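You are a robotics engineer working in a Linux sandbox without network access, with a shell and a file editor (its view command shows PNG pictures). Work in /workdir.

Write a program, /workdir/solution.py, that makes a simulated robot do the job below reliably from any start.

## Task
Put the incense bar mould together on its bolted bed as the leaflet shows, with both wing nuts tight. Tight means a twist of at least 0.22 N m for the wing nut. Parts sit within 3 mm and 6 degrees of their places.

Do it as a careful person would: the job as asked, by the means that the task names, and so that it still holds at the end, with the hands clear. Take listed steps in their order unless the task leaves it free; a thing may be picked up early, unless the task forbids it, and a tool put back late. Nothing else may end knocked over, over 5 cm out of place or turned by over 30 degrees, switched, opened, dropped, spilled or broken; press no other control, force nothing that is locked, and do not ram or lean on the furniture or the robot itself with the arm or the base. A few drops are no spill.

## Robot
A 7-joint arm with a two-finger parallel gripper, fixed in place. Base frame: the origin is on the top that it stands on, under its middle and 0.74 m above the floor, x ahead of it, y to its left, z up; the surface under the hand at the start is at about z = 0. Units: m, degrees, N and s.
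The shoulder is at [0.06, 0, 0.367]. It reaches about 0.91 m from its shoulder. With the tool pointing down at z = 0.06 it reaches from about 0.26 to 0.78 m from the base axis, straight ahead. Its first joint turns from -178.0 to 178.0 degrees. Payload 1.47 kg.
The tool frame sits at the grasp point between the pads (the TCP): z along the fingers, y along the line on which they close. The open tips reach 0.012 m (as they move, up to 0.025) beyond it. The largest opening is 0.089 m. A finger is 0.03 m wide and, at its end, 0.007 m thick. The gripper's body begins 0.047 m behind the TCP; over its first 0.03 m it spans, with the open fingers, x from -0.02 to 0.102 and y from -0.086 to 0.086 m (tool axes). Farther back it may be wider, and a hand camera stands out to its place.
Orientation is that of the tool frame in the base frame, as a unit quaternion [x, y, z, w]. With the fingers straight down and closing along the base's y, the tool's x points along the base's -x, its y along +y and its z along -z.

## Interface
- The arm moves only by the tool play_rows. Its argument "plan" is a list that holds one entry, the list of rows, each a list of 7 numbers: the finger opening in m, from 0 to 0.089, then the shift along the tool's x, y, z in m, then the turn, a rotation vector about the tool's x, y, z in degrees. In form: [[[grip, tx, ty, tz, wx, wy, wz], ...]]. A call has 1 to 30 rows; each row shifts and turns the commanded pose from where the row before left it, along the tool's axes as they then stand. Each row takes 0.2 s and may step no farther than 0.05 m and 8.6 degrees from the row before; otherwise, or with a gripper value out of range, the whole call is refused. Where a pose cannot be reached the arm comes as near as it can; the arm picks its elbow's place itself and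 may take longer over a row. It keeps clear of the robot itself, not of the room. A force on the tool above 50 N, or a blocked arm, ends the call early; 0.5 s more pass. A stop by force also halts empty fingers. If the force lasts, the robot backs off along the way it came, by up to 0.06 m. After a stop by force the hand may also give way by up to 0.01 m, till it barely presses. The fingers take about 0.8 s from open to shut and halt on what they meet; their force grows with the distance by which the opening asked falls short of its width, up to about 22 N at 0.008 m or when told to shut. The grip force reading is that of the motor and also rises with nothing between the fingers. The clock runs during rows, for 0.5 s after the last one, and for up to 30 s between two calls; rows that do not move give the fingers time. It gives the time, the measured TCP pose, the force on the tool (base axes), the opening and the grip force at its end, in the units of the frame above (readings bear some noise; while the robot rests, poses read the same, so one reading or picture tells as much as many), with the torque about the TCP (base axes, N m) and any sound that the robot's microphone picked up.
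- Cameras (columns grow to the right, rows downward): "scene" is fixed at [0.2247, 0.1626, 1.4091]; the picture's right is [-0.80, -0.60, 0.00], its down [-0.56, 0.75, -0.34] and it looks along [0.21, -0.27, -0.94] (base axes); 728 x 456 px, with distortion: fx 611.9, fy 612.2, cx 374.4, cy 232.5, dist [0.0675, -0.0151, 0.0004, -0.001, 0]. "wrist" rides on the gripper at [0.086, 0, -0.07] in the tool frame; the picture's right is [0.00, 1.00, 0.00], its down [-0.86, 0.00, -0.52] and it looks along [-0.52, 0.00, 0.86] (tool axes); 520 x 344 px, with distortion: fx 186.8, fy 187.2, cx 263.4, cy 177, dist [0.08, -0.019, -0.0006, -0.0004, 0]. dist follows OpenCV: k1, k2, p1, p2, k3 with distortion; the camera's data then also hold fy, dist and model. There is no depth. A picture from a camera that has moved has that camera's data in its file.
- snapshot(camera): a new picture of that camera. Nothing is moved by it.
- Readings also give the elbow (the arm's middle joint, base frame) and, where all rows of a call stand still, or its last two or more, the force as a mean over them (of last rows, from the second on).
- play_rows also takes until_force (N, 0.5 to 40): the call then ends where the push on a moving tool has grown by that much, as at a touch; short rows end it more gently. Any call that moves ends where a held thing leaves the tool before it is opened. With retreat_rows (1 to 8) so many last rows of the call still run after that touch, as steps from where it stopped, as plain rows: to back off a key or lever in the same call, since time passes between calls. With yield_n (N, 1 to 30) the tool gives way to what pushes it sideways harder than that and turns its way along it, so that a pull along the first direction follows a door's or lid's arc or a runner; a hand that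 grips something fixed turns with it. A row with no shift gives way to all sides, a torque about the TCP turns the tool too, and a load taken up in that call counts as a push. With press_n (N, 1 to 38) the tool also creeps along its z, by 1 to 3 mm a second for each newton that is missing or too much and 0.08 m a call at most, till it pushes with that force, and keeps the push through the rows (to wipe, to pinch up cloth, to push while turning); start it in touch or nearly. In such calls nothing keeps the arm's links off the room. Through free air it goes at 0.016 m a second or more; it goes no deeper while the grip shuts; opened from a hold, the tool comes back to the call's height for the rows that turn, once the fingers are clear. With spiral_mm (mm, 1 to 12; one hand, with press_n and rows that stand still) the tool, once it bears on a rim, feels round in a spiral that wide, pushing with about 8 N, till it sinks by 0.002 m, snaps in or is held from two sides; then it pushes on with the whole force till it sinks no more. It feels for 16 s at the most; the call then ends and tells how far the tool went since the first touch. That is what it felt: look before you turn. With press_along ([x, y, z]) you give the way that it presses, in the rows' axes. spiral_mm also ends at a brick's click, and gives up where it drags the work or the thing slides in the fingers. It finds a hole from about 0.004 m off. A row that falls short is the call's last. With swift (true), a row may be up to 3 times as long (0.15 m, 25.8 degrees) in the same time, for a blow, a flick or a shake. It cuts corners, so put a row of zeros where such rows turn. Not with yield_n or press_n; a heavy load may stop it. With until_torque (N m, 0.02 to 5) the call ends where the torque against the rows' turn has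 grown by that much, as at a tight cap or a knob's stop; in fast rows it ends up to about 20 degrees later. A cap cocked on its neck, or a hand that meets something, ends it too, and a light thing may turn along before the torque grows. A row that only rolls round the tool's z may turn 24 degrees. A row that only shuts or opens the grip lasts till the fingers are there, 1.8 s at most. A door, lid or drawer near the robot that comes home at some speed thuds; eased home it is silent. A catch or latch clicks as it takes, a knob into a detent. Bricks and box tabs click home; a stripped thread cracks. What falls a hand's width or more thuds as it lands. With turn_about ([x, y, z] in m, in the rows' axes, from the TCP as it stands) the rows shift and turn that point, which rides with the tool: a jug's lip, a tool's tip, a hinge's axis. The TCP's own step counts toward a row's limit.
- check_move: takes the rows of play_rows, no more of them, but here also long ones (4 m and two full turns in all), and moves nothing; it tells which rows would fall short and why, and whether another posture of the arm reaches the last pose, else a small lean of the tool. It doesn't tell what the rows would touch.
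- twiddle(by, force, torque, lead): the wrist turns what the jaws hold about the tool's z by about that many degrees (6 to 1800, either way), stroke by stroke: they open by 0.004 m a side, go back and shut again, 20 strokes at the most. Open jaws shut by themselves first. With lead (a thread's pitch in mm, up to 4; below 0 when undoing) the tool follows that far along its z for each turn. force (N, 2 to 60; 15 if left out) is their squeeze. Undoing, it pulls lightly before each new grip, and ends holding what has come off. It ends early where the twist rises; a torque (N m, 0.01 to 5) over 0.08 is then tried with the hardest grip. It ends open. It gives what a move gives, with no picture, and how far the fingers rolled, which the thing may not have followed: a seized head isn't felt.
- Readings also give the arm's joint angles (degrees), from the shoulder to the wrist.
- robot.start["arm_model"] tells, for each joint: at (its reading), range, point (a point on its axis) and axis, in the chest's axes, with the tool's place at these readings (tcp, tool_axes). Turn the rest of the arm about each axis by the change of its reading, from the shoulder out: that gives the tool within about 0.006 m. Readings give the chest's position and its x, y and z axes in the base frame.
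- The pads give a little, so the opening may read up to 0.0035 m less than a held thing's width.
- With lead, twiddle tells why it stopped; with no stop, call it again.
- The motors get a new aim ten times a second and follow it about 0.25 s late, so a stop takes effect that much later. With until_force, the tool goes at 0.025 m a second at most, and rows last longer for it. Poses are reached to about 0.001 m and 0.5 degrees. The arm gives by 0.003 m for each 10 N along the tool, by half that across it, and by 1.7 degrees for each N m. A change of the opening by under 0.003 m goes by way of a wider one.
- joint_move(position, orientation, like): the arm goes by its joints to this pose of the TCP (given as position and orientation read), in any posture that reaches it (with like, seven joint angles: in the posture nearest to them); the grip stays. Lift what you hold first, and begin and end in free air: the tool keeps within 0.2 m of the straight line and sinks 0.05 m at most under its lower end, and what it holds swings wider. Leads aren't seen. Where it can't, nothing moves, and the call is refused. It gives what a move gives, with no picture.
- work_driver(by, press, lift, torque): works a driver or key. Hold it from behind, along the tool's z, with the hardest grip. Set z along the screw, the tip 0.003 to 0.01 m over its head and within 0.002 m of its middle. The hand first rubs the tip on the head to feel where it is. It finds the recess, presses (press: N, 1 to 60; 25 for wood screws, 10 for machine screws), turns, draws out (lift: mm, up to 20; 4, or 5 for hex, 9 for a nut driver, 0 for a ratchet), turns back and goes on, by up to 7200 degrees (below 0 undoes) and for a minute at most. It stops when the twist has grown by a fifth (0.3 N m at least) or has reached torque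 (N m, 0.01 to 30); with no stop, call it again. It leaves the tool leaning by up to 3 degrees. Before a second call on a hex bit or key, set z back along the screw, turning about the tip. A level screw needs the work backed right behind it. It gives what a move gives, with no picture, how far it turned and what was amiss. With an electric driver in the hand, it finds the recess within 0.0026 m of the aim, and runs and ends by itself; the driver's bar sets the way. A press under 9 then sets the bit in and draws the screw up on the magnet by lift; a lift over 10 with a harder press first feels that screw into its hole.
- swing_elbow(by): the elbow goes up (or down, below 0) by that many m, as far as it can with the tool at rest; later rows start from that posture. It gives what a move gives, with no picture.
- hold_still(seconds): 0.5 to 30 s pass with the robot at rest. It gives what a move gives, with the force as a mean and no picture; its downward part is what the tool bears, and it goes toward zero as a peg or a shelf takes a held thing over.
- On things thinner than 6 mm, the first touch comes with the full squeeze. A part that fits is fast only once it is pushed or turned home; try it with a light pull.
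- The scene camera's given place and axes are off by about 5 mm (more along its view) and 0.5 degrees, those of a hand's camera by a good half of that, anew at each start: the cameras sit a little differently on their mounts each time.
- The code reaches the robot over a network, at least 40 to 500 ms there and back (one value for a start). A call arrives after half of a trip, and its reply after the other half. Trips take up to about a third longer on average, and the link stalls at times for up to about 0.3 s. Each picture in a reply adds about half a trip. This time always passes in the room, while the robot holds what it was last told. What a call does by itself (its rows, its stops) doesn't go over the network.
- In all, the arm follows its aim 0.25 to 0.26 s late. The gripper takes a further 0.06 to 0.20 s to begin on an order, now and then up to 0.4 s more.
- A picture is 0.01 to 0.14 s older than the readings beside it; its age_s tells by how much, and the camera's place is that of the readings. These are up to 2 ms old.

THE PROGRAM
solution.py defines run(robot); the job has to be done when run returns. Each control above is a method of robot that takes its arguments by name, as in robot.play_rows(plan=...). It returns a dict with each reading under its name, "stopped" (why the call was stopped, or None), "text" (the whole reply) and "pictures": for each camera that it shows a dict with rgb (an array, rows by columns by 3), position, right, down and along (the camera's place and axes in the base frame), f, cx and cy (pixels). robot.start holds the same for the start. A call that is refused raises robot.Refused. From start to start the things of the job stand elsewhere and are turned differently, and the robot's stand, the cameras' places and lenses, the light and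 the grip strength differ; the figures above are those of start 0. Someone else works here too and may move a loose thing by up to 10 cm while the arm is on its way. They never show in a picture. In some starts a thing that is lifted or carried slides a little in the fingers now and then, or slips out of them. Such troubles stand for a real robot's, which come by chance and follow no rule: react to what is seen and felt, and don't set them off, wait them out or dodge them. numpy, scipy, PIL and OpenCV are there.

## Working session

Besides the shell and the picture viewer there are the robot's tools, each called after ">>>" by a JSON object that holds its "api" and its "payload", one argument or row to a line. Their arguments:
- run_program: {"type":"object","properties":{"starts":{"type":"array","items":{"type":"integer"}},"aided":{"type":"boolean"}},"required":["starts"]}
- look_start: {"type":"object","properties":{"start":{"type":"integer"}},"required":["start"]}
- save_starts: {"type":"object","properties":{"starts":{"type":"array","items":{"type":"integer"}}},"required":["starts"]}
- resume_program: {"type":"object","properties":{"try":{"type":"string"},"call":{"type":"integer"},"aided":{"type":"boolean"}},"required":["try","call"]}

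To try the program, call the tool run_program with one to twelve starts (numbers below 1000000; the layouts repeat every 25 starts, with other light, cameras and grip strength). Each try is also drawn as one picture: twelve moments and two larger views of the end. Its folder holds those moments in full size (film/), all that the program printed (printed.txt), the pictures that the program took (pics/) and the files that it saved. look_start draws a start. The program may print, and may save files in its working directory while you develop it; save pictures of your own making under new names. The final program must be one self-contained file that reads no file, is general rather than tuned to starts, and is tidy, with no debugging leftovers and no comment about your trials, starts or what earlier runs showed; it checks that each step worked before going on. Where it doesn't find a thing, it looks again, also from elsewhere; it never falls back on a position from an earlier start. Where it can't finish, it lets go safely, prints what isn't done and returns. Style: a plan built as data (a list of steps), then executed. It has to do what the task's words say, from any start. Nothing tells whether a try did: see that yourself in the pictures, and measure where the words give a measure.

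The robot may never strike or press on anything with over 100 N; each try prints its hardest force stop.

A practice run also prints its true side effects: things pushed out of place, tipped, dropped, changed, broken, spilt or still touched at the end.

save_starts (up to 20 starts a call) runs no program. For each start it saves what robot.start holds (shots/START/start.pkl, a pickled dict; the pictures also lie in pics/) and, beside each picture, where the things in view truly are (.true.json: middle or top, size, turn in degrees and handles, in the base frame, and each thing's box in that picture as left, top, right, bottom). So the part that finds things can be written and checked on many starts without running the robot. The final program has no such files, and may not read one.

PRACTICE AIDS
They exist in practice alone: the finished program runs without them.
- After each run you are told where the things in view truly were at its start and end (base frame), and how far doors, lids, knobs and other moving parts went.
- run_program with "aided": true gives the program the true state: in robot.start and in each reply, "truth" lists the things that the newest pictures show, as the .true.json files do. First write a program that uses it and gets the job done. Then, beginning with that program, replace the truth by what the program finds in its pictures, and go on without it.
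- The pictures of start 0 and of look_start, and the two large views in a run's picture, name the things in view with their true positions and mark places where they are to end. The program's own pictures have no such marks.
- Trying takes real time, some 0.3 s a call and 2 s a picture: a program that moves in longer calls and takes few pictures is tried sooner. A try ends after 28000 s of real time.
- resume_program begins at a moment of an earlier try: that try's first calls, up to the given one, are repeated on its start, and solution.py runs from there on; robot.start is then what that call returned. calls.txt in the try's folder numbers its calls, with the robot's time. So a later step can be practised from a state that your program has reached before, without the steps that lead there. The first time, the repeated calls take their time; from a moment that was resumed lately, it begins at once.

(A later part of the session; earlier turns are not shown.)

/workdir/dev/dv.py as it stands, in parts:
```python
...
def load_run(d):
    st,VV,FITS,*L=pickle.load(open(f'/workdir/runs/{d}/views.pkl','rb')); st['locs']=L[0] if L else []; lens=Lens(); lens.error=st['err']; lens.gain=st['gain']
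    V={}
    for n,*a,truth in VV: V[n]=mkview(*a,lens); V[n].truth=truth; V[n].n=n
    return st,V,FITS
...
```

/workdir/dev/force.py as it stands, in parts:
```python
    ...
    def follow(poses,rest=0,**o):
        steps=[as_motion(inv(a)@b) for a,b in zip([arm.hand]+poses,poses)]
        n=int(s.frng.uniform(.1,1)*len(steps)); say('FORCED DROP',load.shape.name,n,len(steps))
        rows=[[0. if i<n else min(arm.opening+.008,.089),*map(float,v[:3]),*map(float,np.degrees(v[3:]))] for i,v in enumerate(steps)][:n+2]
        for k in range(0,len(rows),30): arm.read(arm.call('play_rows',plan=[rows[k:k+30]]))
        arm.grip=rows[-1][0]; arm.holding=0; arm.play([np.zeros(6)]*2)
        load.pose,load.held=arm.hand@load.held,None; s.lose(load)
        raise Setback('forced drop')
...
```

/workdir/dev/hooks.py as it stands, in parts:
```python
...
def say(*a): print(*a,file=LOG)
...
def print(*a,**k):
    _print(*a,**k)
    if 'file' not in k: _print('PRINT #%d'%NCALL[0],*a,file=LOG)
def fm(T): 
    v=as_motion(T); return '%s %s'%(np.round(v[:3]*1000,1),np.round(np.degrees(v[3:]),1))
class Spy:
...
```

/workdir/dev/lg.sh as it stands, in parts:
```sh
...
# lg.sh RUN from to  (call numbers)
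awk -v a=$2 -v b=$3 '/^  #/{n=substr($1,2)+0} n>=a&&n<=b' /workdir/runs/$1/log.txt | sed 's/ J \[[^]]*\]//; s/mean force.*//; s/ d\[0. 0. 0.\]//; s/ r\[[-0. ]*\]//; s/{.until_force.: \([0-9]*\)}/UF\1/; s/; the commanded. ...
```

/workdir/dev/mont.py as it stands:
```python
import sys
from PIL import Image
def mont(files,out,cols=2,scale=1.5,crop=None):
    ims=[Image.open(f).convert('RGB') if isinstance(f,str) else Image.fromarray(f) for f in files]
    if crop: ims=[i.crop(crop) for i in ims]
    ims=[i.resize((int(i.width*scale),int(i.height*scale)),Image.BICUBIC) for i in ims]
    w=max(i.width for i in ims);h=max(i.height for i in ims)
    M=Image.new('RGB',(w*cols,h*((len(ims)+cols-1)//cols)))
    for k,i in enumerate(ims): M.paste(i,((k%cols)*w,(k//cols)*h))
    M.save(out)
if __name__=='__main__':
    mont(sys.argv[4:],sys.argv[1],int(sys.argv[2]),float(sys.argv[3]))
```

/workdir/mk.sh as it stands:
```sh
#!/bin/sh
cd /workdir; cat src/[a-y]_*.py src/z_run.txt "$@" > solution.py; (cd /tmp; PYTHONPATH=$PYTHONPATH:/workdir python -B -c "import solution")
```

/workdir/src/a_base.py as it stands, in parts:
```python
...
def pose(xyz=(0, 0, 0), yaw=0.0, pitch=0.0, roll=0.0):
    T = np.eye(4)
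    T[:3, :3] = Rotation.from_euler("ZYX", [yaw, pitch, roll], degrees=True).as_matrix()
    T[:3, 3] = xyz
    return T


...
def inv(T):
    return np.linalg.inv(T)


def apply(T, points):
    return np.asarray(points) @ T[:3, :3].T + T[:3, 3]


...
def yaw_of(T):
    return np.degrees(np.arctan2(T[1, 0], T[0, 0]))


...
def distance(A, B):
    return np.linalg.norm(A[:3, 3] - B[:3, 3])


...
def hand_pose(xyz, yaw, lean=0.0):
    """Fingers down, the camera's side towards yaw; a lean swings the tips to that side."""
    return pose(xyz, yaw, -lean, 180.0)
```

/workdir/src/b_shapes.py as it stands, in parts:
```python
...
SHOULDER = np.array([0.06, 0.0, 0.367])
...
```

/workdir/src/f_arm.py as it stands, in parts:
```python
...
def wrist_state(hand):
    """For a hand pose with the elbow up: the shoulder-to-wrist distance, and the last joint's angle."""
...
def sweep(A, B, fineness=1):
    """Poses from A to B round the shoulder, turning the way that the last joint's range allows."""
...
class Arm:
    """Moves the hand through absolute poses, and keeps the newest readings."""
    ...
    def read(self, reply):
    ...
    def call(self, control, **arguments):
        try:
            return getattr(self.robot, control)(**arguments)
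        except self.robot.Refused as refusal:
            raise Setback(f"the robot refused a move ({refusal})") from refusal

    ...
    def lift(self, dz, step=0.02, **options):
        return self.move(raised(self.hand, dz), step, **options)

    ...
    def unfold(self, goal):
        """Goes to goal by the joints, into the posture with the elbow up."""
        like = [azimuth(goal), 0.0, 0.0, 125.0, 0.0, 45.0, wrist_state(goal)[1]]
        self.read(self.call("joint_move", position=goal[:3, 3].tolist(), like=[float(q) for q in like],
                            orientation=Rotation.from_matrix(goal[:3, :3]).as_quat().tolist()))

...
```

```bash
cd /workdir; sed -n 890,905p runs/017_start8/log.txt | sed 's/mean force.*//; s/; the commanded.*//' | grep -v "^  fit" | cut -c1-200; grep -h "span/roll" runs/01[4-7]_*/log.txt | sed -E 's/.*at (\[[^]]*\]).*lean ([0-9]+) span.roll \[ *([0-9]+)\. *(-?[0-9]+).*/\3 \4 lean \2 \1/' | sort -n | head -40; sed -n 1,30p dev/arm2.py
```

```text
  #589 t1237 play n4 d[-0.7 -0.8 40.7] r[-0.1 -0.1 -0.2]  p [ 217.3 -157.8   52.2] F [0.4, 0.0, -0.9] T [-0.04, -0.01, 0.0] w17.9 J [-42  11 -18 172 -51  -4  15] stops so far: 3
  #591 t1238 play n2 d[-0.9  0.4  0. ] r[-0. -0. -0.]  p [ 216.5 -157.4   51.9] F [-0.4, 0.3, 0.5] T [-0.03, 0.03, 0.0] w17.9 J [-42  11 -18 172 -51  -4  15] stops so far: 3
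  #592 t1239 play n2 d[ 0.4  0.9 -0. ] r[0. 0. 0.]  p [ 215.9 -159.3   52. ] F [-0.7, -0.5, 0.3] T [0.02, 0.0, 0.01] w17.9 J [-42  12 -18 172 -51  -4  15] stops so far: 3
  #593 t1240 play n2 d[ 0.5 -1.3 -0. ] r[0. 0. 0.]  p [ 216.5 -158.1   52. ] F [0.4, 0.9, -0.8] T [0.01, 0.01, 0.01] w17.9 J [-42  12 -18 172 -51  -4  15] stops so far: 3
  #594 t1242 play n5 d[-0.  -0.  13.7] r[0. 0. 0.] {'until_force': 5} p [ 217.  -158.3   37.2] F [0.2, 0.0, 0.0] T [-0.02, -0.01, -0.01] w17.9 J [-31  18 -27 170 -49 -10  16] stops so far: 3
  #595 t1243 play n2 d[0. 0. 0.] r[0. 0. 0.]  p [ 217.1 -158.4   37. ] F [0.0, 0.4, -0.6] T [0.0, 0.01, 0.05] w4.4 J [-31  18 -27 170 -49 -11  16] 
  #596 t1245 play n4 d[ -0.1   0.  -18. ] r[0. 0. 0.] {'until_force': 15} p [ 217.3 -158.1   55.7] F [0.8, 0.0, -0.5] T [0.02, 0.01, -0.02] w4.4 J [-47  10 -13 172 -50  -2  14] stops so far: 3
start_nut wing nut
  #597 t1251 play n26 d[131.1 180.5 -85.6] r[ -0.2   0.  -68.6]  p [ 384.  -326.3  140. ] F [-0.9, -1.2, -0.1] T [0.0, 0.0, -0.02] w4.4 J [-84  21  39 130 -23  35 -73] stops so far: 3
  #598 t1252 play n2 d[ 1.4 -0.  -0. ] r[-0.  0. -0.]  p [ 385.4 -326.2  141.2] F [-0.2, 0.2, -0.7] T [0.0, 0.04, 0.02] w4.4 J [-84  21  39 130 -23  35 -73] stops so far: 3
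  #599 t1254 play n9 d[ 0. -0. 12.] r[-0.  0. -0.] {'until_force': 4} p [ 385.7 -325.4  132.8] F [-0.3, -0.1, 0.5] T [0.0, 0.01, -0.01] w4.4 J [-83  22  38 130 -25  34 -72] stops so far: 3 stopped in 
  #600 t1257 play n12 d[0. 0. 0.] r[  0.   0. 180.] {'press_n': 5} p [ 384.5 -326.5  132.2] F [-2.8, -2.4, 4.3] T [0.05, 0.0, 0.06] w4.4 J [-46  18   1 131  -1  31  91] stops so far: 3
  chose [  41. -220.   -0.] grasp [-30.   0.  28.] lean 0 drop 0.0 span/roll [array([198.,   3.]), array([331.,  42.])] cpu 0.4
  chose [  65. -425.   14.] grasp [45.  0. 20.] lean 0 drop 2.0 span/roll [array([362., -83.]), array([318., -45.])] cpu 6.7
  chose [  74. -335.   -0.] grasp [ 0.  0. 38.] lean 0 drop 0.0 span/roll [array([272., -24.]), array([ 348., -130.])] cpu 0.3
  chose [  96. -406.   14.] grasp [45.  0. 20.] lean 0 drop 2.0 span/roll [array([340.,  90.]), array([353., -40.])] cpu 5.9
  chose [ 126. -174.   -0.] grasp [-18.  -0.  31.] lean 15 drop 0.0 span/roll [array([203.,  20.]), array([405.,  52.])] cpu 0.6
  chose [ 134. -282.   -0.] grasp [-0. -0. 38.] lean 0 drop 0.0 span/roll [array([ 230., -113.]), array([387.,  54.])] cpu 0.3
  chose [ 152. -424.   14.] grasp [45.  0. 20.] lean 0 drop 2.0 span/roll [array([376., -77.]), array([392., -36.])] cpu 7.3
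  chose [ 156. -192.   -0.] grasp [21.  0. 41.] lean 15 drop 0.0 span/roll [array([196.,  53.]), array([328.,  28.])] cpu 0.3
  chose [ 182. -381.   -0.] grasp [-0. -0. 28.] lean 0 drop 0.0 span/roll [array([337.,  20.]), array([359.,  60.])] cpu 0.6
  chose [ 200. -227.   -0.] grasp [ 0.  0. 38.] lean 0 drop 0.0 span/roll [array([207.,  40.]), array([ 447., -115.])] cpu 0.3
  chose [ 211. -367.   14.] grasp [45.  0. 20.] lean 0 drop 2.0 span/roll [array([318., 107.]), array([407., -28.])] cpu 6.2
  chose [ 214. -428.   14.] grasp [45.  0. 20.] lean 0 drop 2.0 span/roll [array([405., -66.]), array([432., -33.])] cpu 5.4
  chose [ 222. -393.   14.] grasp [45.  0. 20.] lean 0 drop 2.0 span/roll [array([370., -73.]), array([473., -30.])] cpu 6.7
  chose [ 272. -132.   -0.] grasp [ 0.  0. 38.] lean 0 drop 0.0 span/roll [array([ 193., -133.]), array([234.,  41.])] cpu 0.5
  chose [ 292. -382.   14.] grasp [45.  0. 20.] lean 0 drop 2.0 span/roll [array([404., -56.]), array([407., -28.])] cpu 6.8
  chose [ 304. -105.   -0.] grasp [-0. -0. 38.] lean 0 drop 0.0 span/roll [array([207.,   6.]), array([387.,  54.])] cpu 0.1
  chose [ 346. -421.   -0.] grasp [ 0.  0. 38.] lean 0 drop 0.0 span/roll [array([440., -44.]), array([285.,  41.])] cpu 0.2
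  chose [ 363. -230.   14.] grasp [45.  0. 20.] lean 0 drop 2.0 span/roll [array([328., -71.]), array([342., -34.])] cpu 5.6
  chose [ 418. -183.   14.] grasp [45.  0. 20.] lean 0 drop 2.0 span/roll [array([352., -66.]), array([384., -30.])] cpu 7.3
  chose [ 430. -331.    0.] grasp [ 0.  0. 38.] lean 0 drop 0.0 span/roll [array([428., -27.]), array([355.,  51.])] cpu 1.2
  chose [ 430. -332.    0.] grasp [ 0.  0. 38.] lean 0 drop 0.0 span/roll [array([429., -27.]), array([355.,  51.])] cpu 1.1
  chose [ 458. -138.   -0.] grasp [ 0.  0. 38.] lean 0 drop 0.0 span/roll [array([355.,  71.]), array([ 470., -120.])] cpu 0.4
  chose [ 478. -402.   -0.] grasp [ 0.  0. 38.] lean 0 drop 0.0 span/roll [array([ 511., -123.]), array([355.,  51.])] cpu 0.3
  chose [ 505. -417.   -0.] grasp [-0. -0. 38.] lean 0 drop 0.0 span/roll [array([540., -19.]), array([ 319., -134.])] cpu 0.6
  chose [ 511. -123.   -0.] grasp [ 0.  0. 38.] lean 0 drop 0.0 span/roll [array([400.,  48.]), array([ 428., -123.])] cpu 0.3
  chose [ 524. -337.   -0.] grasp [-0. -0. 59.] lean 0 drop 0.0 span/roll [array([501., -25.]), array([370., -32.])] cpu 1.1
  chose [ 549. -126.   -0.] grasp [ 0.  0. 38.] lean 0 drop 0.0 span/roll [array([437., -89.]), array([ 513., -117.])] cpu 0.4
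  chose [ 574. -327.    8.] grasp [30.  0. 44.] lean 0 drop 0.0 span/roll [array([563., -31.]), array([320., -49.])] cpu 2.2
  chose [ 575. -234.    8.] grasp [10.  0. 44.] lean 0 drop 0.0 span/roll [array([503., -24.]), array([281., -48.])] cpu 1.0
  chose [ 575. -234.    8.] grasp [30.  0. 44.] lean 0 drop 0.0 span/roll [array([521., -23.]), array([282., -44.])] cpu 4.2
  chose [ 575. -265.    8.] grasp [10.  0. 44.] lean 0 drop 0.0 span/roll [array([516., -27.]), array([281., -48.])] cpu 1.0
  chose [ 575. -364.    8.] grasp [ 0.  0. 59.] lean 0 drop 0.0 span/roll [array([557., -35.]), array([292., -52.])] cpu 1.1
  chose [ 576. -296.    8.] grasp [10.  0. 44.] lean 0 drop 0.0 span/roll [array([531., -29.]), array([294., -50.])] cpu 2.1
  chose [ 577. -343.    8.] grasp [-0. -0. 59.] lean 0 drop 14.0 span/roll [array([547., -29.]), array([312., -45.])] cpu 2.9
  chose [ 580. -304.    8.] grasp [-0. -0. 59.] lean 0 drop 0.0 span/roll [array([529., -26.]), array([299., -43.])] cpu 1.1
  chose [ 584. -264.    8.] grasp [-0. -0. 59.] lean 0 drop 0.0 span/roll [array([513., -22.]), array([324., -46.])] cpu 1.4
  chose [ 586. -226.    8.] grasp [-30.   0.  44.] lean 0 drop 0.0 span/roll [array([530., -18.]), array([319., -39.])] cpu 3.8
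  chose [ 587. -226.    8.] grasp [-10.  -0.  44.] lean 0 drop 0.0 span/roll [array([512., -18.]), array([315., -43.])] cpu 1.2
  chose [ 590. -196.    8.] grasp [-10.  -0.  44.] lean 0 drop 0.0 span/roll [array([503., -16.]), array([327., -44.])] cpu 2.2
  chose [ 591. -164.    8.] grasp [-30.   0.  44.] lean 0 drop 0.0 span/roll [array([514., -12.]), array([354., -44.])] cpu 2.1
class Arm2(Arm):
    def __init__(s,robot):
        super().__init__(robot); s.cp=s.p.copy(); s.cR=s.R.copy()
    def jm(s,p,R):
        q,e=ik(np.array(p),R,seed(p,R))
        o=s.take(s.r.joint_move(position=list(map(float,p)),orientation=Rot.from_matrix(R).as_quat().tolist(),like=q.tolist()))
        s.cp=np.array(p,float);s.cR=R; s.rep('jm',o); print('   want',q.round(1),e); return o
    def rep(s,tag,o):
        pf,Rf,_,_=fk(o['joint angles'])
        print(tag,np.round(s.cp,4),'err',np.round((s.p-s.cp)*1000,2),'rot',np.round(np.degrees(Rot.from_matrix(s.cR.T@s.R).as_rotvec()),2),'fk',np.round((pf-s.p)*1000,1),'F',o['ft_force'],'w',o['width'],'J',o['joint angles'],o['stopped'],'t',o['time_s'])
    def go(s,p,R=None,grip=None,step=0.045,hold=0,**kw):
        p=np.array(p,float); R=s.cR if R is None else R
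        if grip is not None: s.grip=grip
        rows=s.rows(p,R,step=step,p0=s.cp,R0=s.cR)+[[s.grip,0,0,0,0,0,0]]*hold
        for i in range(0,len(rows),30):
            o=s.take(s.r.play_rows(plan=[rows[i:i+30]],**kw))
        s.cp=p;s.cR=R; s.rep('go',o)
        return o
    def snap(s,cam='wrist'):
        o=s.r.snapshot(camera=cam); o['pose']=s.o; s.log.append(o)
        w=o['pictures'][cam]
        if cam=='wrist': print('   cam',np.round(s.R.T@(w['position']-s.p)*1000,2),np.round(s.R.T@w['right'],4),np.round(s.R.T@w['along'],4))
        return o
def view(c,yaw,pitch,dist):
    # camera axis on c
    R=down(yaw,pitch); al=R@np.array([-.5165,0,.8563]); return np.array(c)-al*dist-R@np.array([.086,0,-.07]),R
```

View /workdir/runs/017_start8/film.png

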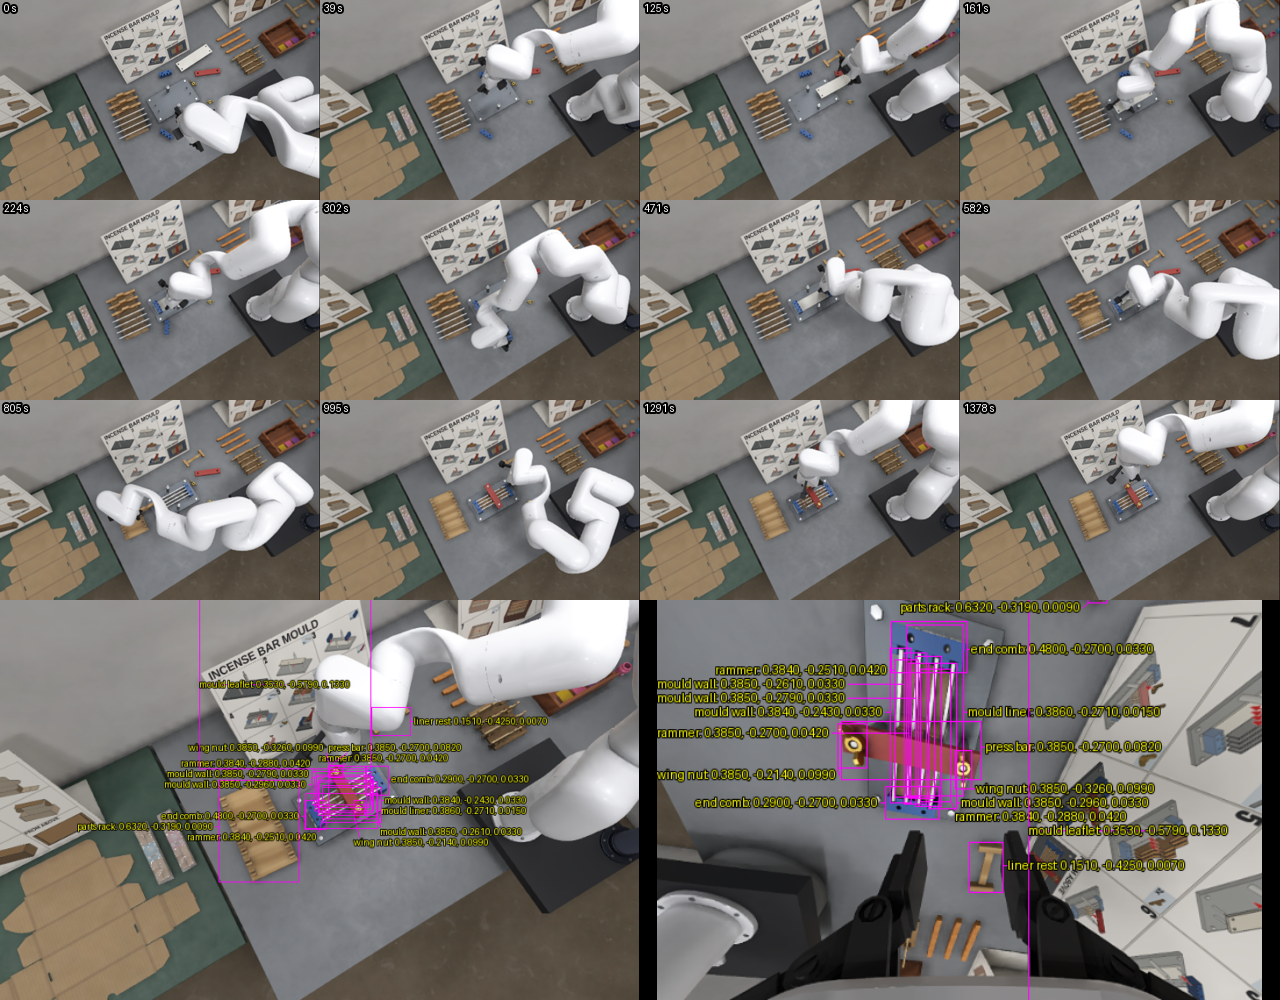

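```bash
cd /workdir; cat > dev/t27.py <<'E'
from dv import *
for run in sys.argv[1:]:
    st,V,F=load_run(run); last={}
    print(run,'bed',np.round(st['bed'][:3,3]*1000),'yaw %.0f'%yaw_of(st['bed']),'leaflet',np.round(st['fixtures']['leaflet'][0][:3,3]*1000) if 'leaflet' in st['fixtures'] else None)
    for n,v in V.items():
        for t in v.truth or []:
            if t['name'] in('mould leaflet','parts rack','liner rest'):
                c=np.array(t['centre'])
                if t['name'] in last and np.linalg.norm(c-last[t['name']][1])>.002: print('  ',t['name'],'moved between',last[t['name']][0],n,np.round((c-last[t['name']][1])*1000))
                last[t['name']]=(n,c)
E
cd dev; python t27.py $(cd ../runs; ls -d 01[4-7]_*)
```

```text
014_start0 bed [ 435. -219.   -0.] yaw 0 leaflet None
014_start1 bed [ 334. -270.   -0.] yaw 0 leaflet None
014_start10 bed [427.  46.  -1.] yaw 45 leaflet None
014_start2 bed [ 434. -220.    0.] yaw -0 leaflet None
014_start3 bed [ 435. -270.   -1.] yaw -0 leaflet None
014_start4 bed [ 484. -269.   -0.] yaw 0 leaflet None
014_start6 bed [270. 385.   0.] yaw 90 leaflet None
014_start7 bed [ 285. -269.   -0.] yaw 0 leaflet None
014_start8 bed [ 385. -269.   -1.] yaw -0 leaflet None
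014_start9 bed [463.  82.   0.] yaw 45 leaflet None
015_start2 bed [ 434. -220.   -0.] yaw 0 leaflet [ 435. -442.   -0.]
015_start5 bed [ 384. -220.   -0.] yaw 0 leaflet [ 383. -440.   -0.]
016_start15 bed [ 435. -219.    1.] yaw -0 leaflet [ 434. -440.   -0.]
   parts rack moved between 101 114 [-13.  -7.   0.]
016_start16 bed [ 436. -221.    0.] yaw 0 leaflet [ 435. -441.   -0.]
016_start17 bed [ 435. -269.    0.] yaw 0 leaflet [ 435. -491.   -0.]
016_start18 bed [ 436. -269.   -0.] yaw 0 leaflet [ 434. -490.   -0.]
016_start19 bed [ 386. -269.   -0.] yaw 0 leaflet [ 384. -490.   -0.]
016_start20 bed [427.  46.  -0.] yaw 45 leaflet [ 584. -110.    0.]
016_start21 bed [ 485. -269.    0.] yaw -0 leaflet [ 483. -491.   -0.]
016_start22 bed [428.  47.  -0.] yaw 45 leaflet [ 588. -107.    0.]
016_start23 bed [ 435. -219.   -0.] yaw 0 leaflet None
016_start24 bed [269. 386.   1.] yaw 90 leaflet [492. 386.   0.]
017_start10 bed [427.  46.   1.] yaw 45 leaflet [585. -96.   0.]
   parts rack moved between 129 137 [-3.  4.  0.]
   mould leaflet moved between 145 153 [ 7. -6.  0.]
017_start11 bed [427. 116.   0.] yaw 45 leaflet [533. -71.  -0.]
017_start2 bed [ 434. -220.   -0.] yaw 0 leaflet [ 435. -440.   -0.]
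017_start20 bed [427.  46.  -1.] yaw 45 leaflet [ 582. -109.    0.]
017_start5 bed [ 384. -220.   -0.] yaw 0 leaflet [ 382. -440.   -0.]
017_start8 bed [ 385. -269.   -0.] yaw 0 leaflet [ 350. -487.    0.]
```

```bash
cd /workdir; python - <<'E'
import json,glob,numpy as np
for s in range(25):
    o={}
    for f in glob.glob(f'shots/{s}/pics/*.true.json'):
        j=json.load(open(f)); j=j if isinstance(j,list) else j.get('things',j)
        for t in j:
            if 'leaflet' in t['name'] or 'bed' in t['name']: o[t['name']]=(np.round(np.array(t['centre'])*1000).astype(int).tolist(),t.get('turn'))
    print(s,o)
E
cd dev; python - <<'E'
from dv import *
st,V,F=load_run('017_start8')
for n,v in list(V.items())[:400]:
    for t in v.truth or []:
        if t['name']=='mould leaflet' and (n<30 or n>640): print(n,t['centre'],t.get('turn'))
E
```

```text
0 {}
1 {'mould leaflet': ([335, -584, 133], None)}
2 {'mould leaflet': ([435, -534, 133], None)}
3 {}
4 {}
5 {}
6 {'mould leaflet': ([575, 384, 133], None)}
7 {'mould leaflet': ([285, -584, 133], None)}
8 {}
9 {}
10 {'mould leaflet': ([650, -164, 133], None)}
11 {}
12 {'mould leaflet': ([674, -141, 133], None)}
13 {}
14 {'mould leaflet': ([372, -581, 133], None)}
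15 {}
16 {}
17 {}
18 {}
19 {'mould leaflet': ([385, -584, 133], None)}
20 {'mould leaflet': ([650, -176, 133], None)}
21 {}
22 {'mould leaflet': ([650, -176, 133], None)}
23 {'mould leaflet': ([435, -534, 133], None)}
24 {}
6 [0.353, -0.579, 0.133] None
12 [0.353, -0.579, 0.133] None
14 [0.353, -0.579, 0.133] None
16 [0.353, -0.579, 0.133] None
18 [0.353, -0.579, 0.133] None
20 [0.353, -0.579, 0.133] None
22 [0.353, -0.579, 0.133] None
661 [0.353, -0.579, 0.133] None
663 [0.353, -0.579, 0.133] None
```

```bash
cd /workdir; cat > dev/tail_post.py <<'E'
def run(robot):
    arm=Arm(Spy(robot))
    def at(r,az,z,yaw=0,lean=0): return hand_pose(apply(pose(SHOULDER*[1,1,0],az),(r,0,z)),az+yaw,lean)
    def go(g):
        s=arm.follow(sweep(arm.hand,g),rest=1); say('   span/roll',np.round(np.multiply(wrist_state(g),[1000,1])),'off %.1f'%(distance(arm.hand,g)*1000),'elbow',np.round(np.array(arm.reply['elbow'])*1000))
    def swing_(by):
        t=arm.reply['time_s']; h=arm.hand.copy()
        try: arm.read(arm.call('swing_elbow',by=by)); say('   swung',fm(inv(h)@arm.hand),'elbow',np.round(np.array(arm.reply['elbow'])*1000),'dt',arm.reply['time_s']-t)
        except Setback as e: say('   ',e)
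    arm.lift(max(0.38-arm.hand[2,3],0)); arm.unfold(at(.4,0,.3)); go(at(.4,0,.15))
    swing_(-.05); swing_(.3); swing_(.3); swing_(-.15); swing_(.5)
    for az in (-45,0,40):
        go(at(.35,az,.13)); swing_(.3)
        for r in (.26,.24,.23,.22,.21,.2):
            go(at(r,az,.13))
        swing_(.3)
        go(at(.22,az,.13,90)); go(at(.22,az,.13,-90)); go(at(.22,az,.13,-150));go(at(.22,az,.13,0)); go(at(.22,az,.095)); swing_(.3)
    go(at(.35,0,.25)); swing_(-.03); go(at(.25,0,.2)); swing_(.3); say('reset'); 
    try: arm.unfold(arm.hand)
    except Setback as e: say(e)
    try: arm.unfold(arm.hand)
    except Setback as e: say(e)
E
./mk.sh dev/hooks.py dev/tail_post.py
```

```text
(no output)
```

>>> {"api": "run_program", "payload": {
  "starts": [8]
}}

```text
start 8: the program ran to its end; ended at 83 s after 59 calls; force stops 0; side effects: none; picture: runs/018_start8/film.png
truly, at the start (base frame, m): mould liner middle [0.151, -0.425, 0.017], turned -175.0 degrees; end comb middle [0.511, -0.124, 0.015], turned -153.0 degrees; end comb middle [0.345, -0.422, 0.015], turned -102.0 degrees; mould wall middle [0.641, -0.215, 0.023], turned 175.0 degrees; mould wall middle [0.639, -0.246, 0.023], turned 175.0 degrees; mould wall middle [0.636, -0.277, 0.023], turned 175.0 degrees; mould wall middle [0.633, -0.308, 0.023], turned 175.0 degrees; rammer middle [0.63, -0.346, 0.032], turned 175.0 degrees; rammer middle [0.627, -0.385, 0.032], turned 175.0 degrees; rammer middle [0.623, -0.425, 0.032], turned 175.0 degrees; press bar middle [0.13, -0.313, 0.006], turned 68.0 degrees; wing nut middle [0.237, -0.294, 0.011], turned 111.0 degrees; wing nut middle [0.216, -0.158, 0.011], turned 156.0 degrees; parts rack middle [0.632, -0.32,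 0.009], turned 175.0 degrees
truly, at the end (base frame, m): mould liner middle [0.151, -0.425, 0.017], turned -175.0 degrees; end comb middle [0.511, -0.124, 0.015], turned -153.0 degrees; end comb middle [0.345, -0.422, 0.015], turned -102.0 degrees; mould wall middle [0.641, -0.215, 0.023], turned 175.0 degrees; mould wall middle [0.639, -0.246, 0.023], turned 175.0 degrees; mould wall middle [0.636, -0.277, 0.023], turned 175.0 degrees; mould wall middle [0.633, -0.308, 0.023], turned 175.0 degrees; rammer middle [0.63, -0.346, 0.032], turned 175.0 degrees; rammer middle [0.627, -0.385, 0.032], turned 175.0 degrees; rammer middle [0.623, -0.425, 0.032], turned 175.0 degrees; press bar middle [0.13, -0.313, 0.006], turned 68.0 degrees; wing nut middle [0.237, -0.294, 0.011], turned 111.0 degrees; wing nut middle [0.216, -0.158, 0.011], turned 156.0 degrees
```

```bash
cd /workdir; sed 's/mean force.*//; s/; the commanded.*//; s/ F \[.*\] w/ w/; s/ d\[[^]]*\] r\[[^]]*\]//' runs/018_start8/log.txt | cut -c1-200
```

```text
  #1 t1 play n4  p [457.7 -67.8 380.9] w88.9 J [-98 -51  62 120  43  90 133]
  #2 t5 join n1  p [460.6   0.  300. ] w88.9 J [  0 -11   0 134   0  58   0]
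  #3 t7 play n6  p [459.5  -0.4 149.1] w88.9 J [  0   6   0 144   0  30   0]
   span/roll [325.   0.] off 1.1 elbow [144.  -2. 652.]
  #4 t9 swin n1 {'by': -0.05} p [459.3  -0.5 149.5] w88.9 J [-80  34  78 140 -51  45  37]
   swung [-0.2  0.1 -0.4] [0.1 0.1 0. ] elbow [ 140. -162.  604.] dt 2.3
  #5 t10 swin n1 {'by': 0.3} p [459.1  -0.2 149. ] w88.9 J [-60  12  59 143 -20  32  15] out of reach, approached as far as the arm can: row 1
   swung [-0.2 -0.3  0.5] [-0.  -0.1 -0. ] elbow [142. -59. 646.] dt 1.4000000000000004
  #6 t12 swin n1 {'by': 0.3} p [459.   -0.4 149.1] w88.9 J [-17   6  17 144  -4  30   3] out of reach, approached as far as the arm can: row 1
   swung [-0.1  0.2 -0.1] [0.  0.1 0. ] elbow [143.  -9. 649.] dt 1.5999999999999996
  #7 t14 swin n1 {'by': -0.15} p [459.5  -0.4 149.6] w88.9 J [-84  60  87 137 -71  66  48]
   swung [ 0.5 -0.  -0.5] [0.  0.1 0.1] elbow [ 135. -251.  512.] dt 2.3000000000000007
    the robot refused a move (0.5 is not a number from -0.4 to 0.4)
  #8 t17 play n11  p [ 307.2 -248.4  131.2] w88.9 J [-137   59   87  147  -74   63   50]
   span/roll [274.   0.] off 1.5 elbow [ -90. -211.  516.]
  #9 t19 swin n1 {'by': 0.3} p [ 307.4 -248.6  131.2] w88.9 J [-126   12   77  152  -26   28   19] out of reach, approached as far as the arm can: row 1
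   swung [ 0.3  0.  -0. ] [-0.  0.  0.] elbow [ 59. -87. 651.] dt 1.7000000000000028
  #10 t21 play n4  p [ 243.6 -185.4  129.9] w88.9 J [-170   26  112  168  -50   32   34]
   span/roll [184.   0.] off 1.6 elbow [-42. -65. 638.]
  #11 t23 play n2  p [ 229.4 -169.7  128.9] w88.9 J [-161   70   95  168  -80   71   51]
   span/roll [164.   0.] off 1.1 elbow [-181. -137.  472.]
  #12 t24 play n2  p [ 228.8 -169.1  128.7] w88.9 J [-161   70   95  168  -80   71   51] out of reach, approached as far as the arm can: row 1 (row 1: the arm would meet the robot's body; short by 0.0
   span/roll [154.   0.] off 9.0 elbow [-181. -138.  472.]
  #13 t24 play n2  p [ 228.9 -169.1  128.7] w88.9 J [-161   70   95  168  -80   71   51] out of reach, approached as far as the arm can: row 1 (row 1: the arm would meet the robot's body; short by 0.0
   span/roll [144.   0.] off 19.0 elbow [-180. -138.  474.]
  #14 t25 play n2  p [ 228.9 -169.1  128.7] w88.9 J [-161   70   95  168  -80   71   51] out of reach, approached as far as the arm can: row 1 (row 1: the arm would meet the robot's body; short by 0.0
   span/roll [134.   0.] off 29.0 elbow [-180. -138.  474.]
  #15 t26 play n3  p [ 228.9 -169.1  128.7] w88.9 J [-161   70   95  168  -80   71   51] out of reach, approached as far as the arm can: row 1 (row 1: the arm would meet the robot's body; short by 0.0
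   span/roll [124.   0.] off 39.0 elbow [-180. -138.  474.]
  #16 t27 swin n1 {'by': 0.3} p [ 228.9 -169.1  128.7] w88.9 J [-161   70   95  168  -80   71   51] out of reach, approached as far as the arm can: row 1
   swung [ 0. -0.  0.] [ 0.  0. -0.] elbow [-180. -138.  474.] dt 1.0
  #17 t29 play n14  p [ 227.1 -167.2  129.6] w88.9 J [-160   99   92  168  -90   99   42] out of reach, approached as far as the arm can: row 2 (row 2: the arm would meet the robot's body; short by 0.
   span/roll [144. -90.] off 16.4 elbow [-193. -148.  325.]
  #18 t30 play n15  p [ 226.9 -167.2  129.5] w88.9 J [-160   99   92  168  -90   99   43] out of reach, approached as far as the arm can: row 1 (row 1: the arm would meet the robot's body; short by 0.
   span/roll [144.  90.] off 16.3 elbow [-193. -148.  325.]
  #19 t31 play n23  p [ 227.  -167.2  129.5] w88.9 J [-160   99   92  168  -90   99   43] out of reach, approached as far as the arm can: row 1 (row 1: the arm would meet the robot's body; short by 0.
   span/roll [144. 150.] off 16.3 elbow [-193. -148.  325.]
  #20 t31 play n3  p [ 227.  -167.2  129.5] w88.9 J [-160   99   92  168  -90   99   43] out of reach, approached as far as the arm can: row 1 (row 1: the arm would meet the robot's body; short by 0.0
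   span/roll [144.   0.] off 16.3 elbow [-193. -148.  325.]
  #21 t32 play n3  p [ 227.  -167.2  129.5] w88.9 J [-160   99   92  168  -90   99   43] out of reach, approached as far as the arm can: row 1 (row 1: the arm would meet the robot's body; short by 0.0
   span/roll [146.   0.] off 38.2 elbow [-193. -148.  325.]
  #22 t33 swin n1 {'by': 0.3} p [ 227.  -167.2  129.5] w88.9 J [-160   99   92  168  -90   99   43] out of reach, approached as far as the arm can: row 1
   swung [0. 0. 0.] [-0.  0.  0.] elbow [-193. -148.  325.] dt 0.9000000000000057
  #23 t36 play n10  p [411.3  -0.4 128.4] w88.9 J [-91  97  93 146 -91  98  54]
   span/roll [274.   0.] off 2.1 elbow [ 105. -294.  335.]
  #24 t38 swin n1 {'by': 0.3} p [411.2  -0.6 128.6] w88.9 J [-86  24  79 150 -46  34  33]
   swung [-0.1  0.2 -0.2] [0.1 0.2 0.1] elbow [ 119. -127.  632.] dt 2.0
  #25 t39 play n4  p [318.5   0.3 129.2] w88.9 J [-122   29  108  168  -54   35   37]
   span/roll [184.   0.] off 1.7 elbow [  33. -136.  630.]
  #26 t41 play n2  p [300.1  -0.1 130.7] w88.9 J [-116   67   96  168  -79   69   51]
   span/roll [164.   0.] off 0.7 elbow [ -11. -263.  487.]
  #27 t42 play n2  p [300.4  -0.3 130.7] w88.9 J [-116   67   96  168  -79   69   51] out of reach, approached as far as the arm can: row 1 (row 1: the arm would meet the robot's body; short by 0.011 
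   span/roll [154.   0.] off 10.4 elbow [ -11. -263.  487.]
  #28 t43 play n2  p [300.3  -0.2 130.7] w88.9 J [-116   67   96  168  -79   69   51] out of reach, approached as far as the arm can: row 1 (row 1: the arm would meet the robot's body; short by 0.02 m
   span/roll [144.   0.] off 20.3 elbow [ -11. -263.  487.]
  #29 t44 play n2  p [300.3  -0.2 130.7] w88.9 J [-116   67   96  168  -79   69   51] out of reach, approached as far as the arm can: row 1 (row 1: the arm would meet the robot's body; short by 0.03 m
   span/roll [134.   0.] off 30.3 elbow [ -11. -263.  487.]
  #30 t45 play n3  p [300.3  -0.2 130.7] w88.9 J [-116   67   96  168  -79   69   51] out of reach, approached as far as the arm can: row 1 (row 1: the arm would meet the robot's body; short by 0.02 m
   span/roll [124.   0.] off 40.3 elbow [ -11. -263.  487.]
  #31 t46 swin n1 {'by': 0.3} p [300.3  -0.2 130.7] w88.9 J [-116   67   96  168  -79   69   51] out of reach, approached as far as the arm can: row 1
   swung [0. 0. 0.] [0. 0. 0.] elbow [ -11. -263.  487.] dt 1.0
  #32 t48 play n13  p [296.9   0.1 130.8] w88.9 J [-115   96   92  168  -89   96   41] out of reach, approached as far as the arm can: row 3 (row 3: the arm would meet the robot's body; short by 0.001
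   span/roll [144. -90.] off 16.9 elbow [ -15. -288.  341.]
  #33 t48 play n15  p [296.8   0.2 130.8] w88.9 J [-115   96   92  168  -89   96   41] out of reach, approached as far as the arm can: row 1 (row 1: the arm would meet the robot's body; short by 0.001
   span/roll [144.  90.] off 16.8 elbow [ -15. -288.  341.]
  #34 t49 play n23  p [296.8   0.2 130.8] w88.9 J [-115   96   92  168  -89   96   41] out of reach, approached as far as the arm can: row 1 (row 1: the arm would meet the robot's body; short by 0.001
   span/roll [144. 150.] off 16.8 elbow [ -15. -288.  341.]
  #35 t50 play n3  p [296.8   0.2 130.8] w88.9 J [-115   96   92  168  -89   96   41] out of reach, approached as far as the arm can: row 1 (row 1: the arm would meet the robot's body; short by 0.008 
   span/roll [144.   0.] off 16.8 elbow [ -15. -288.  341.]
  #36 t51 play n3  p [296.8   0.2 130.8] w88.9 J [-115   96   92  168  -89   96   41] out of reach, approached as far as the arm can: row 1 (row 1: the arm would meet the robot's body; short by 0.02 m
   span/roll [146.   0.] off 39.5 elbow [ -15. -288.  341.]
  #37 t52 swin n1 {'by': 0.3} p [296.8   0.2 130.8] w88.9 J [-115   96   92  168  -89   96   41] out of reach, approached as far as the arm can: row 1
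   swung [-0.  0.  0.] [-0. -0.  0.] elbow [ -15. -288.  341.] dt 0.8999999999999986
  #38 t54 play n9  p [328.  224.2 127.5] w88.9 J [-52  94  92 146 -90  95  54]
   span/roll [274.   0.] off 2.6 elbow [ 280. -199.  347.]
  #39 t56 swin n1 {'by': 0.3} p [328.2 223.7 127.5] w88.9 J [-43  18  77 152 -37  30  26]
   swung [-0.2  0.5  0. ] [-0. -0. -0.] elbow [168. -30. 642.] dt 2.1000000000000014
  #40 t58 play n4  p [257.5 167.9 130.2] w88.9 J [-86  26 113 168 -49  32  34]
   span/roll [184.   0.] off 1.9 elbow [ 114. -105.  642.]
  #41 t60 play n2  p [244.2 154.8 129.7] w88.9 J [-76  64  96 168 -78  66  51]
   span/roll [164.   0.] off 0.7 elbow [ 174. -240.  498.]
  #42 t61 play n2  p [244.4 154.9 129.8] w88.9 J [-76  64  97 168 -78  66  51] out of reach, approached as far as the arm can: row 1 (row 1: the arm would meet the robot's body; short by 0.01 m and 0.
   span/roll [154.   0.] off 10.8 elbow [ 174. -240.  498.]
  #43 t62 play n2  p [244.3 154.9 129.8] w88.9 J [-76  64  97 168 -78  66  51] out of reach, approached as far as the arm can: row 1 (row 1: the arm would meet the robot's body; short by 0.021 m and 0
   span/roll [144.   0.] off 20.8 elbow [ 174. -240.  498.]
  #44 t62 play n2  p [244.3 154.9 129.8] w88.9 J [-76  64  97 168 -78  66  51] out of reach, approached as far as the arm can: row 1 (row 1: the arm would meet the robot's body; short by 0.03 m and 0.
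   span/roll [134.   0.] off 30.8 elbow [ 174. -240.  498.]
  #45 t63 play n3  p [244.3 154.9 129.8] w88.9 J [-76  64  97 168 -78  66  51] out of reach, approached as far as the arm can: row 1 (row 1: the arm would meet the robot's body; short by 0.02 m and 0.
   span/roll [124.   0.] off 40.8 elbow [ 174. -240.  498.]
  #46 t64 swin n1 {'by': 0.3} p [244.3 154.9 129.8] w88.9 J [-76  64  97 168 -78  66  51] out of reach, approached as far as the arm can: row 1
   swung [0. 0. 0.] [-0. -0. -0.] elbow [ 174. -240.  498.] dt 1.0
  #47 t66 play n14  p [241.2 153.7 130.4] w88.9 J [-75  88  93 168 -86  89  43] out of reach, approached as far as the arm can: row 2 (row 2: the arm would meet the robot's body; short by 0.001 m and 
   span/roll [144. -90.] off 17.7 elbow [ 187. -268.  378.]
  #48 t67 play n15  p [241.3 153.6 130.4] w88.9 J [-75  88  93 168 -86  89  43] out of reach, approached as far as the arm can: row 1 (row 1: the arm would meet the robot's body; short by 0.002 m and 
   span/roll [144.  90.] off 17.7 elbow [ 184. -269.  380.]
  #49 t68 play n23  p [241.3 153.7 130.4] w88.9 J [-75  88  93 168 -86  89  43] out of reach, approached as far as the arm can: row 1 (row 1: the arm would meet the robot's body; short by 0.001 m and 
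   span/roll [144. 150.] off 17.7 elbow [ 184. -269.  380.]
  #50 t68 play n3  p [241.3 153.7 130.4] w88.9 J [-75  88  93 168 -86  89  43] out of reach, approached as far as the arm can: row 1 (row 1: the arm would meet the robot's body; short by 0.008 m and 5
   span/roll [144.   0.] off 17.7 elbow [ 184. -269.  380.]
  #51 t69 play n3  p [241.3 153.7 130.4] w88.9 J [-75  88  93 168 -86  89  43] out of reach, approached as far as the arm can: row 1 (row 1: the arm would meet the robot's body; short by 0.02 m and 5.
   span/roll [146.   0.] off 39.6 elbow [ 184. -269.  380.]
  #52 t70 swin n1 {'by': 0.3} p [241.3 153.7 130.4] w88.9 J [-75  88  93 168 -86  89  43] out of reach, approached as far as the arm can: row 1
   swung [0. 0. 0.] [ 0. -0.  0.] elbow [ 184. -269.  380.] dt 1.0
  #53 t73 play n10  p [408.9  -0.5 251.6] w88.9 J [-90  85 112 141 -69 100  54]
   span/roll [303.   0.] off 2.0 elbow [ 112. -290.  411.]
  #54 t74 swin n1 {'by': -0.03} p [408.9  -0.1 251.3] w88.9 J [-87  91 114 141 -72 106  56]
   swung [-0.  -0.4  0.3] [ 0.   0.  -0.1] elbow [ 126. -290.  380.] dt 1.1000000000000085
  #55 t76 play n5  p [309.1   2.  199.9] w88.9 J [-105   98  110  162  -73  105   57]
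   span/roll [192.   0.] off 2.2 elbow [  28. -298.  343.]
  #56 t78 swin n1 {'by': 0.3} p [309.2   1.7 199.9] w88.9 J [-166   34  164  169  -13   45   10]
   swung [0.1 0.3 0. ] [ 0.  -0.1 -0. ] elbow [-59. -42. 636.] dt 2.200000000000003
reset
  #57 t82 join n1  p [309.1   1.8 199.4] w88.9 J [-34 -41  41 168  33  51 -24]
  #58 t83 join n1  p [309.2   1.7 199.6] w88.9 J [-34 -41  41 168  33  51 -24]
```

```bash
cd /workdir; grep -H "^  at .*span/roll" runs/01[5-7]_*/log.txt | sed -E 's/runs.([0-9a-z_]*).*at (\[[^]]*\]).*lean ([0-9]+) span.roll \[ *([0-9]+)\. *(-?[0-9]+).*/\4 \5 lean \3 \2 \1/' | sort -n | uniq | head -40 | column -c 200
cat > dev/tail_post.py <<'E'
def run(robot):
    arm=Arm(Spy(robot))
    def at(r,az,z,yaw=0,lean=0): return hand_pose(apply(pose(SHOULDER*[1,1,0],az),(r,0,z)),az+yaw,lean)
    def go(g):
        s=arm.follow(sweep(arm.hand,g),rest=1); say('   span/roll',np.round(np.multiply(wrist_state(g),[1000,1])),'off %.1f'%(distance(arm.hand,g)*1000),'elbow',np.round(np.array(arm.reply['elbow'])*1000))
    arm.lift(max(0.38-arm.hand[2,3],0))
    for az,z in ((0,.13),(0,.05),(-45,.1),(0,.22)):
        arm.unfold(at(.42,az,.2)); go(at(.3,az,z))
        for r in (.27,.25,.24,.23,.22,.21,.2):
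            go(at(r,az,z))
        go(at(.42,az,.2))
E
./mk.sh dev/hooks.py dev/tail_post.py
```

```text
bash: column: command not found
```

>>> {"api": "run_program", "payload": {
  "starts": [8],
  "aided": true
}}

```text
start 8: the program ran to its end; ended at 60 s after 41 calls; force stops 0; side effects: none; picture: runs/019_start8/film.png
truly, at the start (base frame, m): mould liner middle [0.151, -0.425, 0.017], turned -175.0 degrees; end comb middle [0.511, -0.124, 0.015], turned -153.0 degrees; end comb middle [0.345, -0.422, 0.015], turned -102.0 degrees; mould wall middle [0.641, -0.215, 0.023], turned 175.0 degrees; mould wall middle [0.639, -0.246, 0.023], turned 175.0 degrees; mould wall middle [0.636, -0.277, 0.023], turned 175.0 degrees; mould wall middle [0.633, -0.308, 0.023], turned 175.0 degrees; rammer middle [0.63, -0.346, 0.032], turned 175.0 degrees; rammer middle [0.627, -0.385, 0.032], turned 175.0 degrees; rammer middle [0.623, -0.425, 0.032], turned 175.0 degrees; press bar middle [0.13, -0.313, 0.006], turned 68.0 degrees; wing nut middle [0.237, -0.294, 0.011], turned 111.0 degrees; wing nut middle [0.216, -0.158, 0.011], turned 156.0 degrees; parts rack middle [0.632, -0.32, 0.009], turned 175.0 degrees
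truly, at the end (base frame, m): mould liner middle [0.151, -0.425, 0.017], turned -175.0 degrees; end comb middle [0.511, -0.124, 0.015], turned -153.0 degrees; end comb middle [0.345, -0.422, 0.015], turned -102.0 degrees; mould wall middle [0.641, -0.215, 0.023], turned 175.0 degrees; mould wall middle [0.639, -0.246, 0.023], turned 175.0 degrees; mould wall middle [0.636, -0.277, 0.023], turned 175.0 degrees; mould wall middle [0.633, -0.308, 0.023], turned 175.0 degrees; rammer middle [0.63, -0.346, 0.032], turned 175.0 degrees; rammer middle [0.627, -0.385, 0.032], turned 175.0 degrees; rammer middle [0.623, -0.425, 0.032], turned 175.0 degrees; press bar middle [0.13, -0.313, 0.006], turned 68.0 degrees; wing nut middle [0.237, -0.294, 0.011], turned 111.0 degrees; wing nut middle [0.216, -0.158, 0.011], turned 156.0 degrees; parts rack middle [0.632, -0.32, 0.009], turned 175.0 degrees
```

```bash
cd /workdir; sed 's/mean force.*//; s/; the commanded.*//; s/ F \[.*\] w[0-9.]*//; s/ d\[[^]]*\] r\[[^]]*\]//; s/out of reach, approached as far as the arm can//' runs/019_start8/log.txt | cut -c1-170 | awk '/^  #/{if(p)print p; p=$0; next}{print p,$0; p=""}'
```

```text
  #1 t1 play n4  p [457.6 -67.8 380.5] J [-98 -51  62 120  43  90 133]
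  #2 t5 join n1  p [480.    0.1 199.4] J [ -9   2   9 138   0  40   0]
  #3 t6 play n5  p [360.8  -0.7 129.7] J [ -9  -6   9 164   3  22  -2]    span/roll [224.   0.] off 1.1 elbow [ 83.   3. 663.]
  #4 t8 play n2  p [331.5   0.5 130.1] J [ -7 -11   9 169   5  22  -3]    span/roll [194.   0.] off 1.6 elbow [ 53.   9. 669.]
  #5 t9 play n2  p [308.9   0.1 130.5] J [ -7 -16   9 173   5  23  -3]    span/roll [174.   0.] off 1.2 elbow [ 25.  13. 664.]
  #6 t10 play n2  p [298.7  -0.  129.6] J [ -6 -18   8 175   7  23  -4]    span/roll [164.   0.] off 1.4 elbow [ 15.  12. 660.]
  #7 t11 play n2  p [289.8  -0.6 129.9] J [ -5 -21   8 177   7  23  -5]    span/roll [154.   0.] off 0.6 elbow [  7.  15. 660.]
  #8 t12 play n2  p [281.    0.5 131. ] J [ -5 -23   8 178   7  26  -4]    span/roll [144.   0.] off 1.5 elbow [ -7.  15. 656.]
  #9 t13 play n2  p [270.4   0.5 129.4] J [ -4 -26   7 181   8  25  -5]    span/roll [134.   0.] off 0.9 elbow [-21.  11. 654.]
  #10 t14 play n2  p [258.8  -0.2 130.5] J [ 23 -34 -40 181 -41  33  24]    span/roll [124.   0.] off 1.3 elbow [-44. -84. 632.]
  #11 t17 play n8  p [478.6   0.1 200.1] J [ 50   3 -50 138   3  40  -2]    span/roll [353.   0.] off 1.4 elbow [122.  12. 658.]
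  #12 t19 join n1  p [479.9   0.4 200.1] J [ -1   2   1 138   0  40   0]
  #13 t21 play n7  p [358.4   0.5  50.8] J [ -1  15   1 162   0   3   0]    span/roll [235.   0.] off 1.9 elbow [188.  -3. 637.]
  #14 t22 play n2  p [331.9   0.3  50.2] J [ -1  14   1 167   0   0   0]    span/roll [206.   0.] off 1.9 elbow [179.  -2. 642.]
  #15 t23 play n2  p [309.8  -0.2  48.5] J [  0  13   0 171   0  -3   0]    span/roll [188.   0.] off 1.5 elbow [175.   2. 642.]
  #16 t24 play n2  p [300.3   0.6  50.1] J [  0  12   0 172   0  -4   0]    span/roll [178.   0.] off 0.7 elbow [171.   0. 647.]
  #17 t25 play n2  p [289.9   0.5  50.4] J [ -1  11   1 174   0  -4   0]    span/roll [169.   0.] off 0.6 elbow [164.  -3. 645.]
  #18 t26 play n2  p [279.4  -1.   50.3] J [  0  10   0 176   0  -6   0]    span/roll [160.   0.] off 1.2 elbow [165.   1. 644.]
  #19 t27 play n2  p [270.3   0.2  50.6] J [  0  10   0 178   0  -8   0]    span/roll [151.   0.] off 0.7 elbow [161.  -0. 646.]
  #20 t28 play n2  p [259.4   0.5  48.9] J [  2  10  -1 179   2  -9   0]    span/roll [142.   0.] off 1.3 elbow [161.   3. 647.]
  #21 t30 play n9  p [482.3  -2.6 200.3] J [  5   3  -5 137   1  41  -1]    span/roll [353.   0.] off 3.5 elbow [123.   3. 656.]
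  #22 t33 join n1  p [ 357.5 -296.3  199.6] J [-38   2  -7 138   0  40   0]
  #23 t36 play n6  p [ 273.9 -213.3  100.9] J [-38   2  -7 163   2  15  -1]    span/roll [225.   0.] off 2.3 elbow [107. -43. 657.]
  #24 t37 play n2  p [ 250.  -191.6   99.6] J [-38  -3  -8 170  -2  12   1]    span/roll [195.   0.] off 1.2 elbow [ 86. -31. 662.]
  #25 t38 play n2  p [ 235.4 -176.4   99.6] J [-38  -6  -8 173  -2  13   1]    span/roll [175.   0.] off 1.5 elbow [ 71. -20. 666.]
  #26 t39 play n2  p [ 229.8 -169.   100.8] J [-40  -8  -7 175  -5  13   4]    span/roll [165.   0.] off 1.1 elbow [ 62. -10. 664.]
  #27 t40 play n2  p [ 222.1 -162.5  100. ] J [-40  -9  -7 177  -6  12   4]    span/roll [155.   0.] off 0.6 elbow [ 60.  -8. 664.]
  #28 t41 play n2  p [ 216.4 -155.3  100.1] J [-40 -11  -8 178  -5  13   3]    span/roll [145.   0.] off 0.9 elbow [ 51.  -1. 662.]
  #29 t42 play n2  p [ 208.6 -149.8   99.7] J [-42 -13  -6 180  -7  13   5]    span/roll [135.   0.] off 1.3 elbow [ 45.   4. 660.]
  #30 t43 play n2  p [ 200.8 -140.5   99.8] J [-24 -17 -37 181 -40  16  24]    span/roll [126.   0.] off 1.1 elbow [  7. -13. 659.]
  #31 t46 play n8  p [ 356.  -296.5  200.3] J [  0   3 -45 138   3  40  -3]    span/roll [353.   0.] off 1.1 elbow [108. -37. 658.]
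  #32 t48 join n1  p [479.7  -0.2 199.8] J [ -1   2   1 138   0  40   0]
  #33 t50 play n5  p [359.8  -0.1 218.3] J [  0 -24   0 160   0  44   0]    span/roll [245.   0.] off 1.7 elbow [-12.   1. 657.]
  #34 t52 play n2  p [330.9  -1.2 220.2] J [  0 -32   0 165   0  47   0]    span/roll [218.   0.] off 1.5 elbow [-51.   2. 645.]
  #35 t53 play n2  p [310.4   1.1 220.3] J [  0 -37   1 168   0  49   0]    span/roll [201.   0.] off 1.2 elbow [-73.   3. 633.]
  #36 t54 play n2  p [300.7  -0.  220.1] J [  0 -40   0 169   0  51   0]    span/roll [192.   0.] off 0.7 elbow [-88.   2. 624.]
  #37 t55 play n2  p [290.9  -0.3 220.2] J [  0 -44   0 171   0  52   0]    span/roll [184.   0.] off 1.0 elbow [-105.    1.  616.]
  #38 t56 play n2  p [279.    0.5 220.9] J [  0 -48   0 173   0  54   0]    span/roll [175.   0.] off 1.4 elbow [-123.   -1.  604.]
  #39 t57 play n2  p [270.1  -0.9 219.7] J [  0 -50   0 174   0  56  -1]    span/roll [167.   0.] off 1.0 elbow [-132.    3.  593.]
  #40 t58 play n2  p [258.9   0.3 219.9] J [  0 -55   0 176   0  59   0]    span/roll [159.   0.] off 1.1 elbow [-153.   -2.  576.]
  #41 t60 play n8  p [478.3   0.2 200.4] J [  0   2   1 138   0  40   0]    span/roll [353.   0.] off 1.8 elbow [120.   2. 659.]
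```

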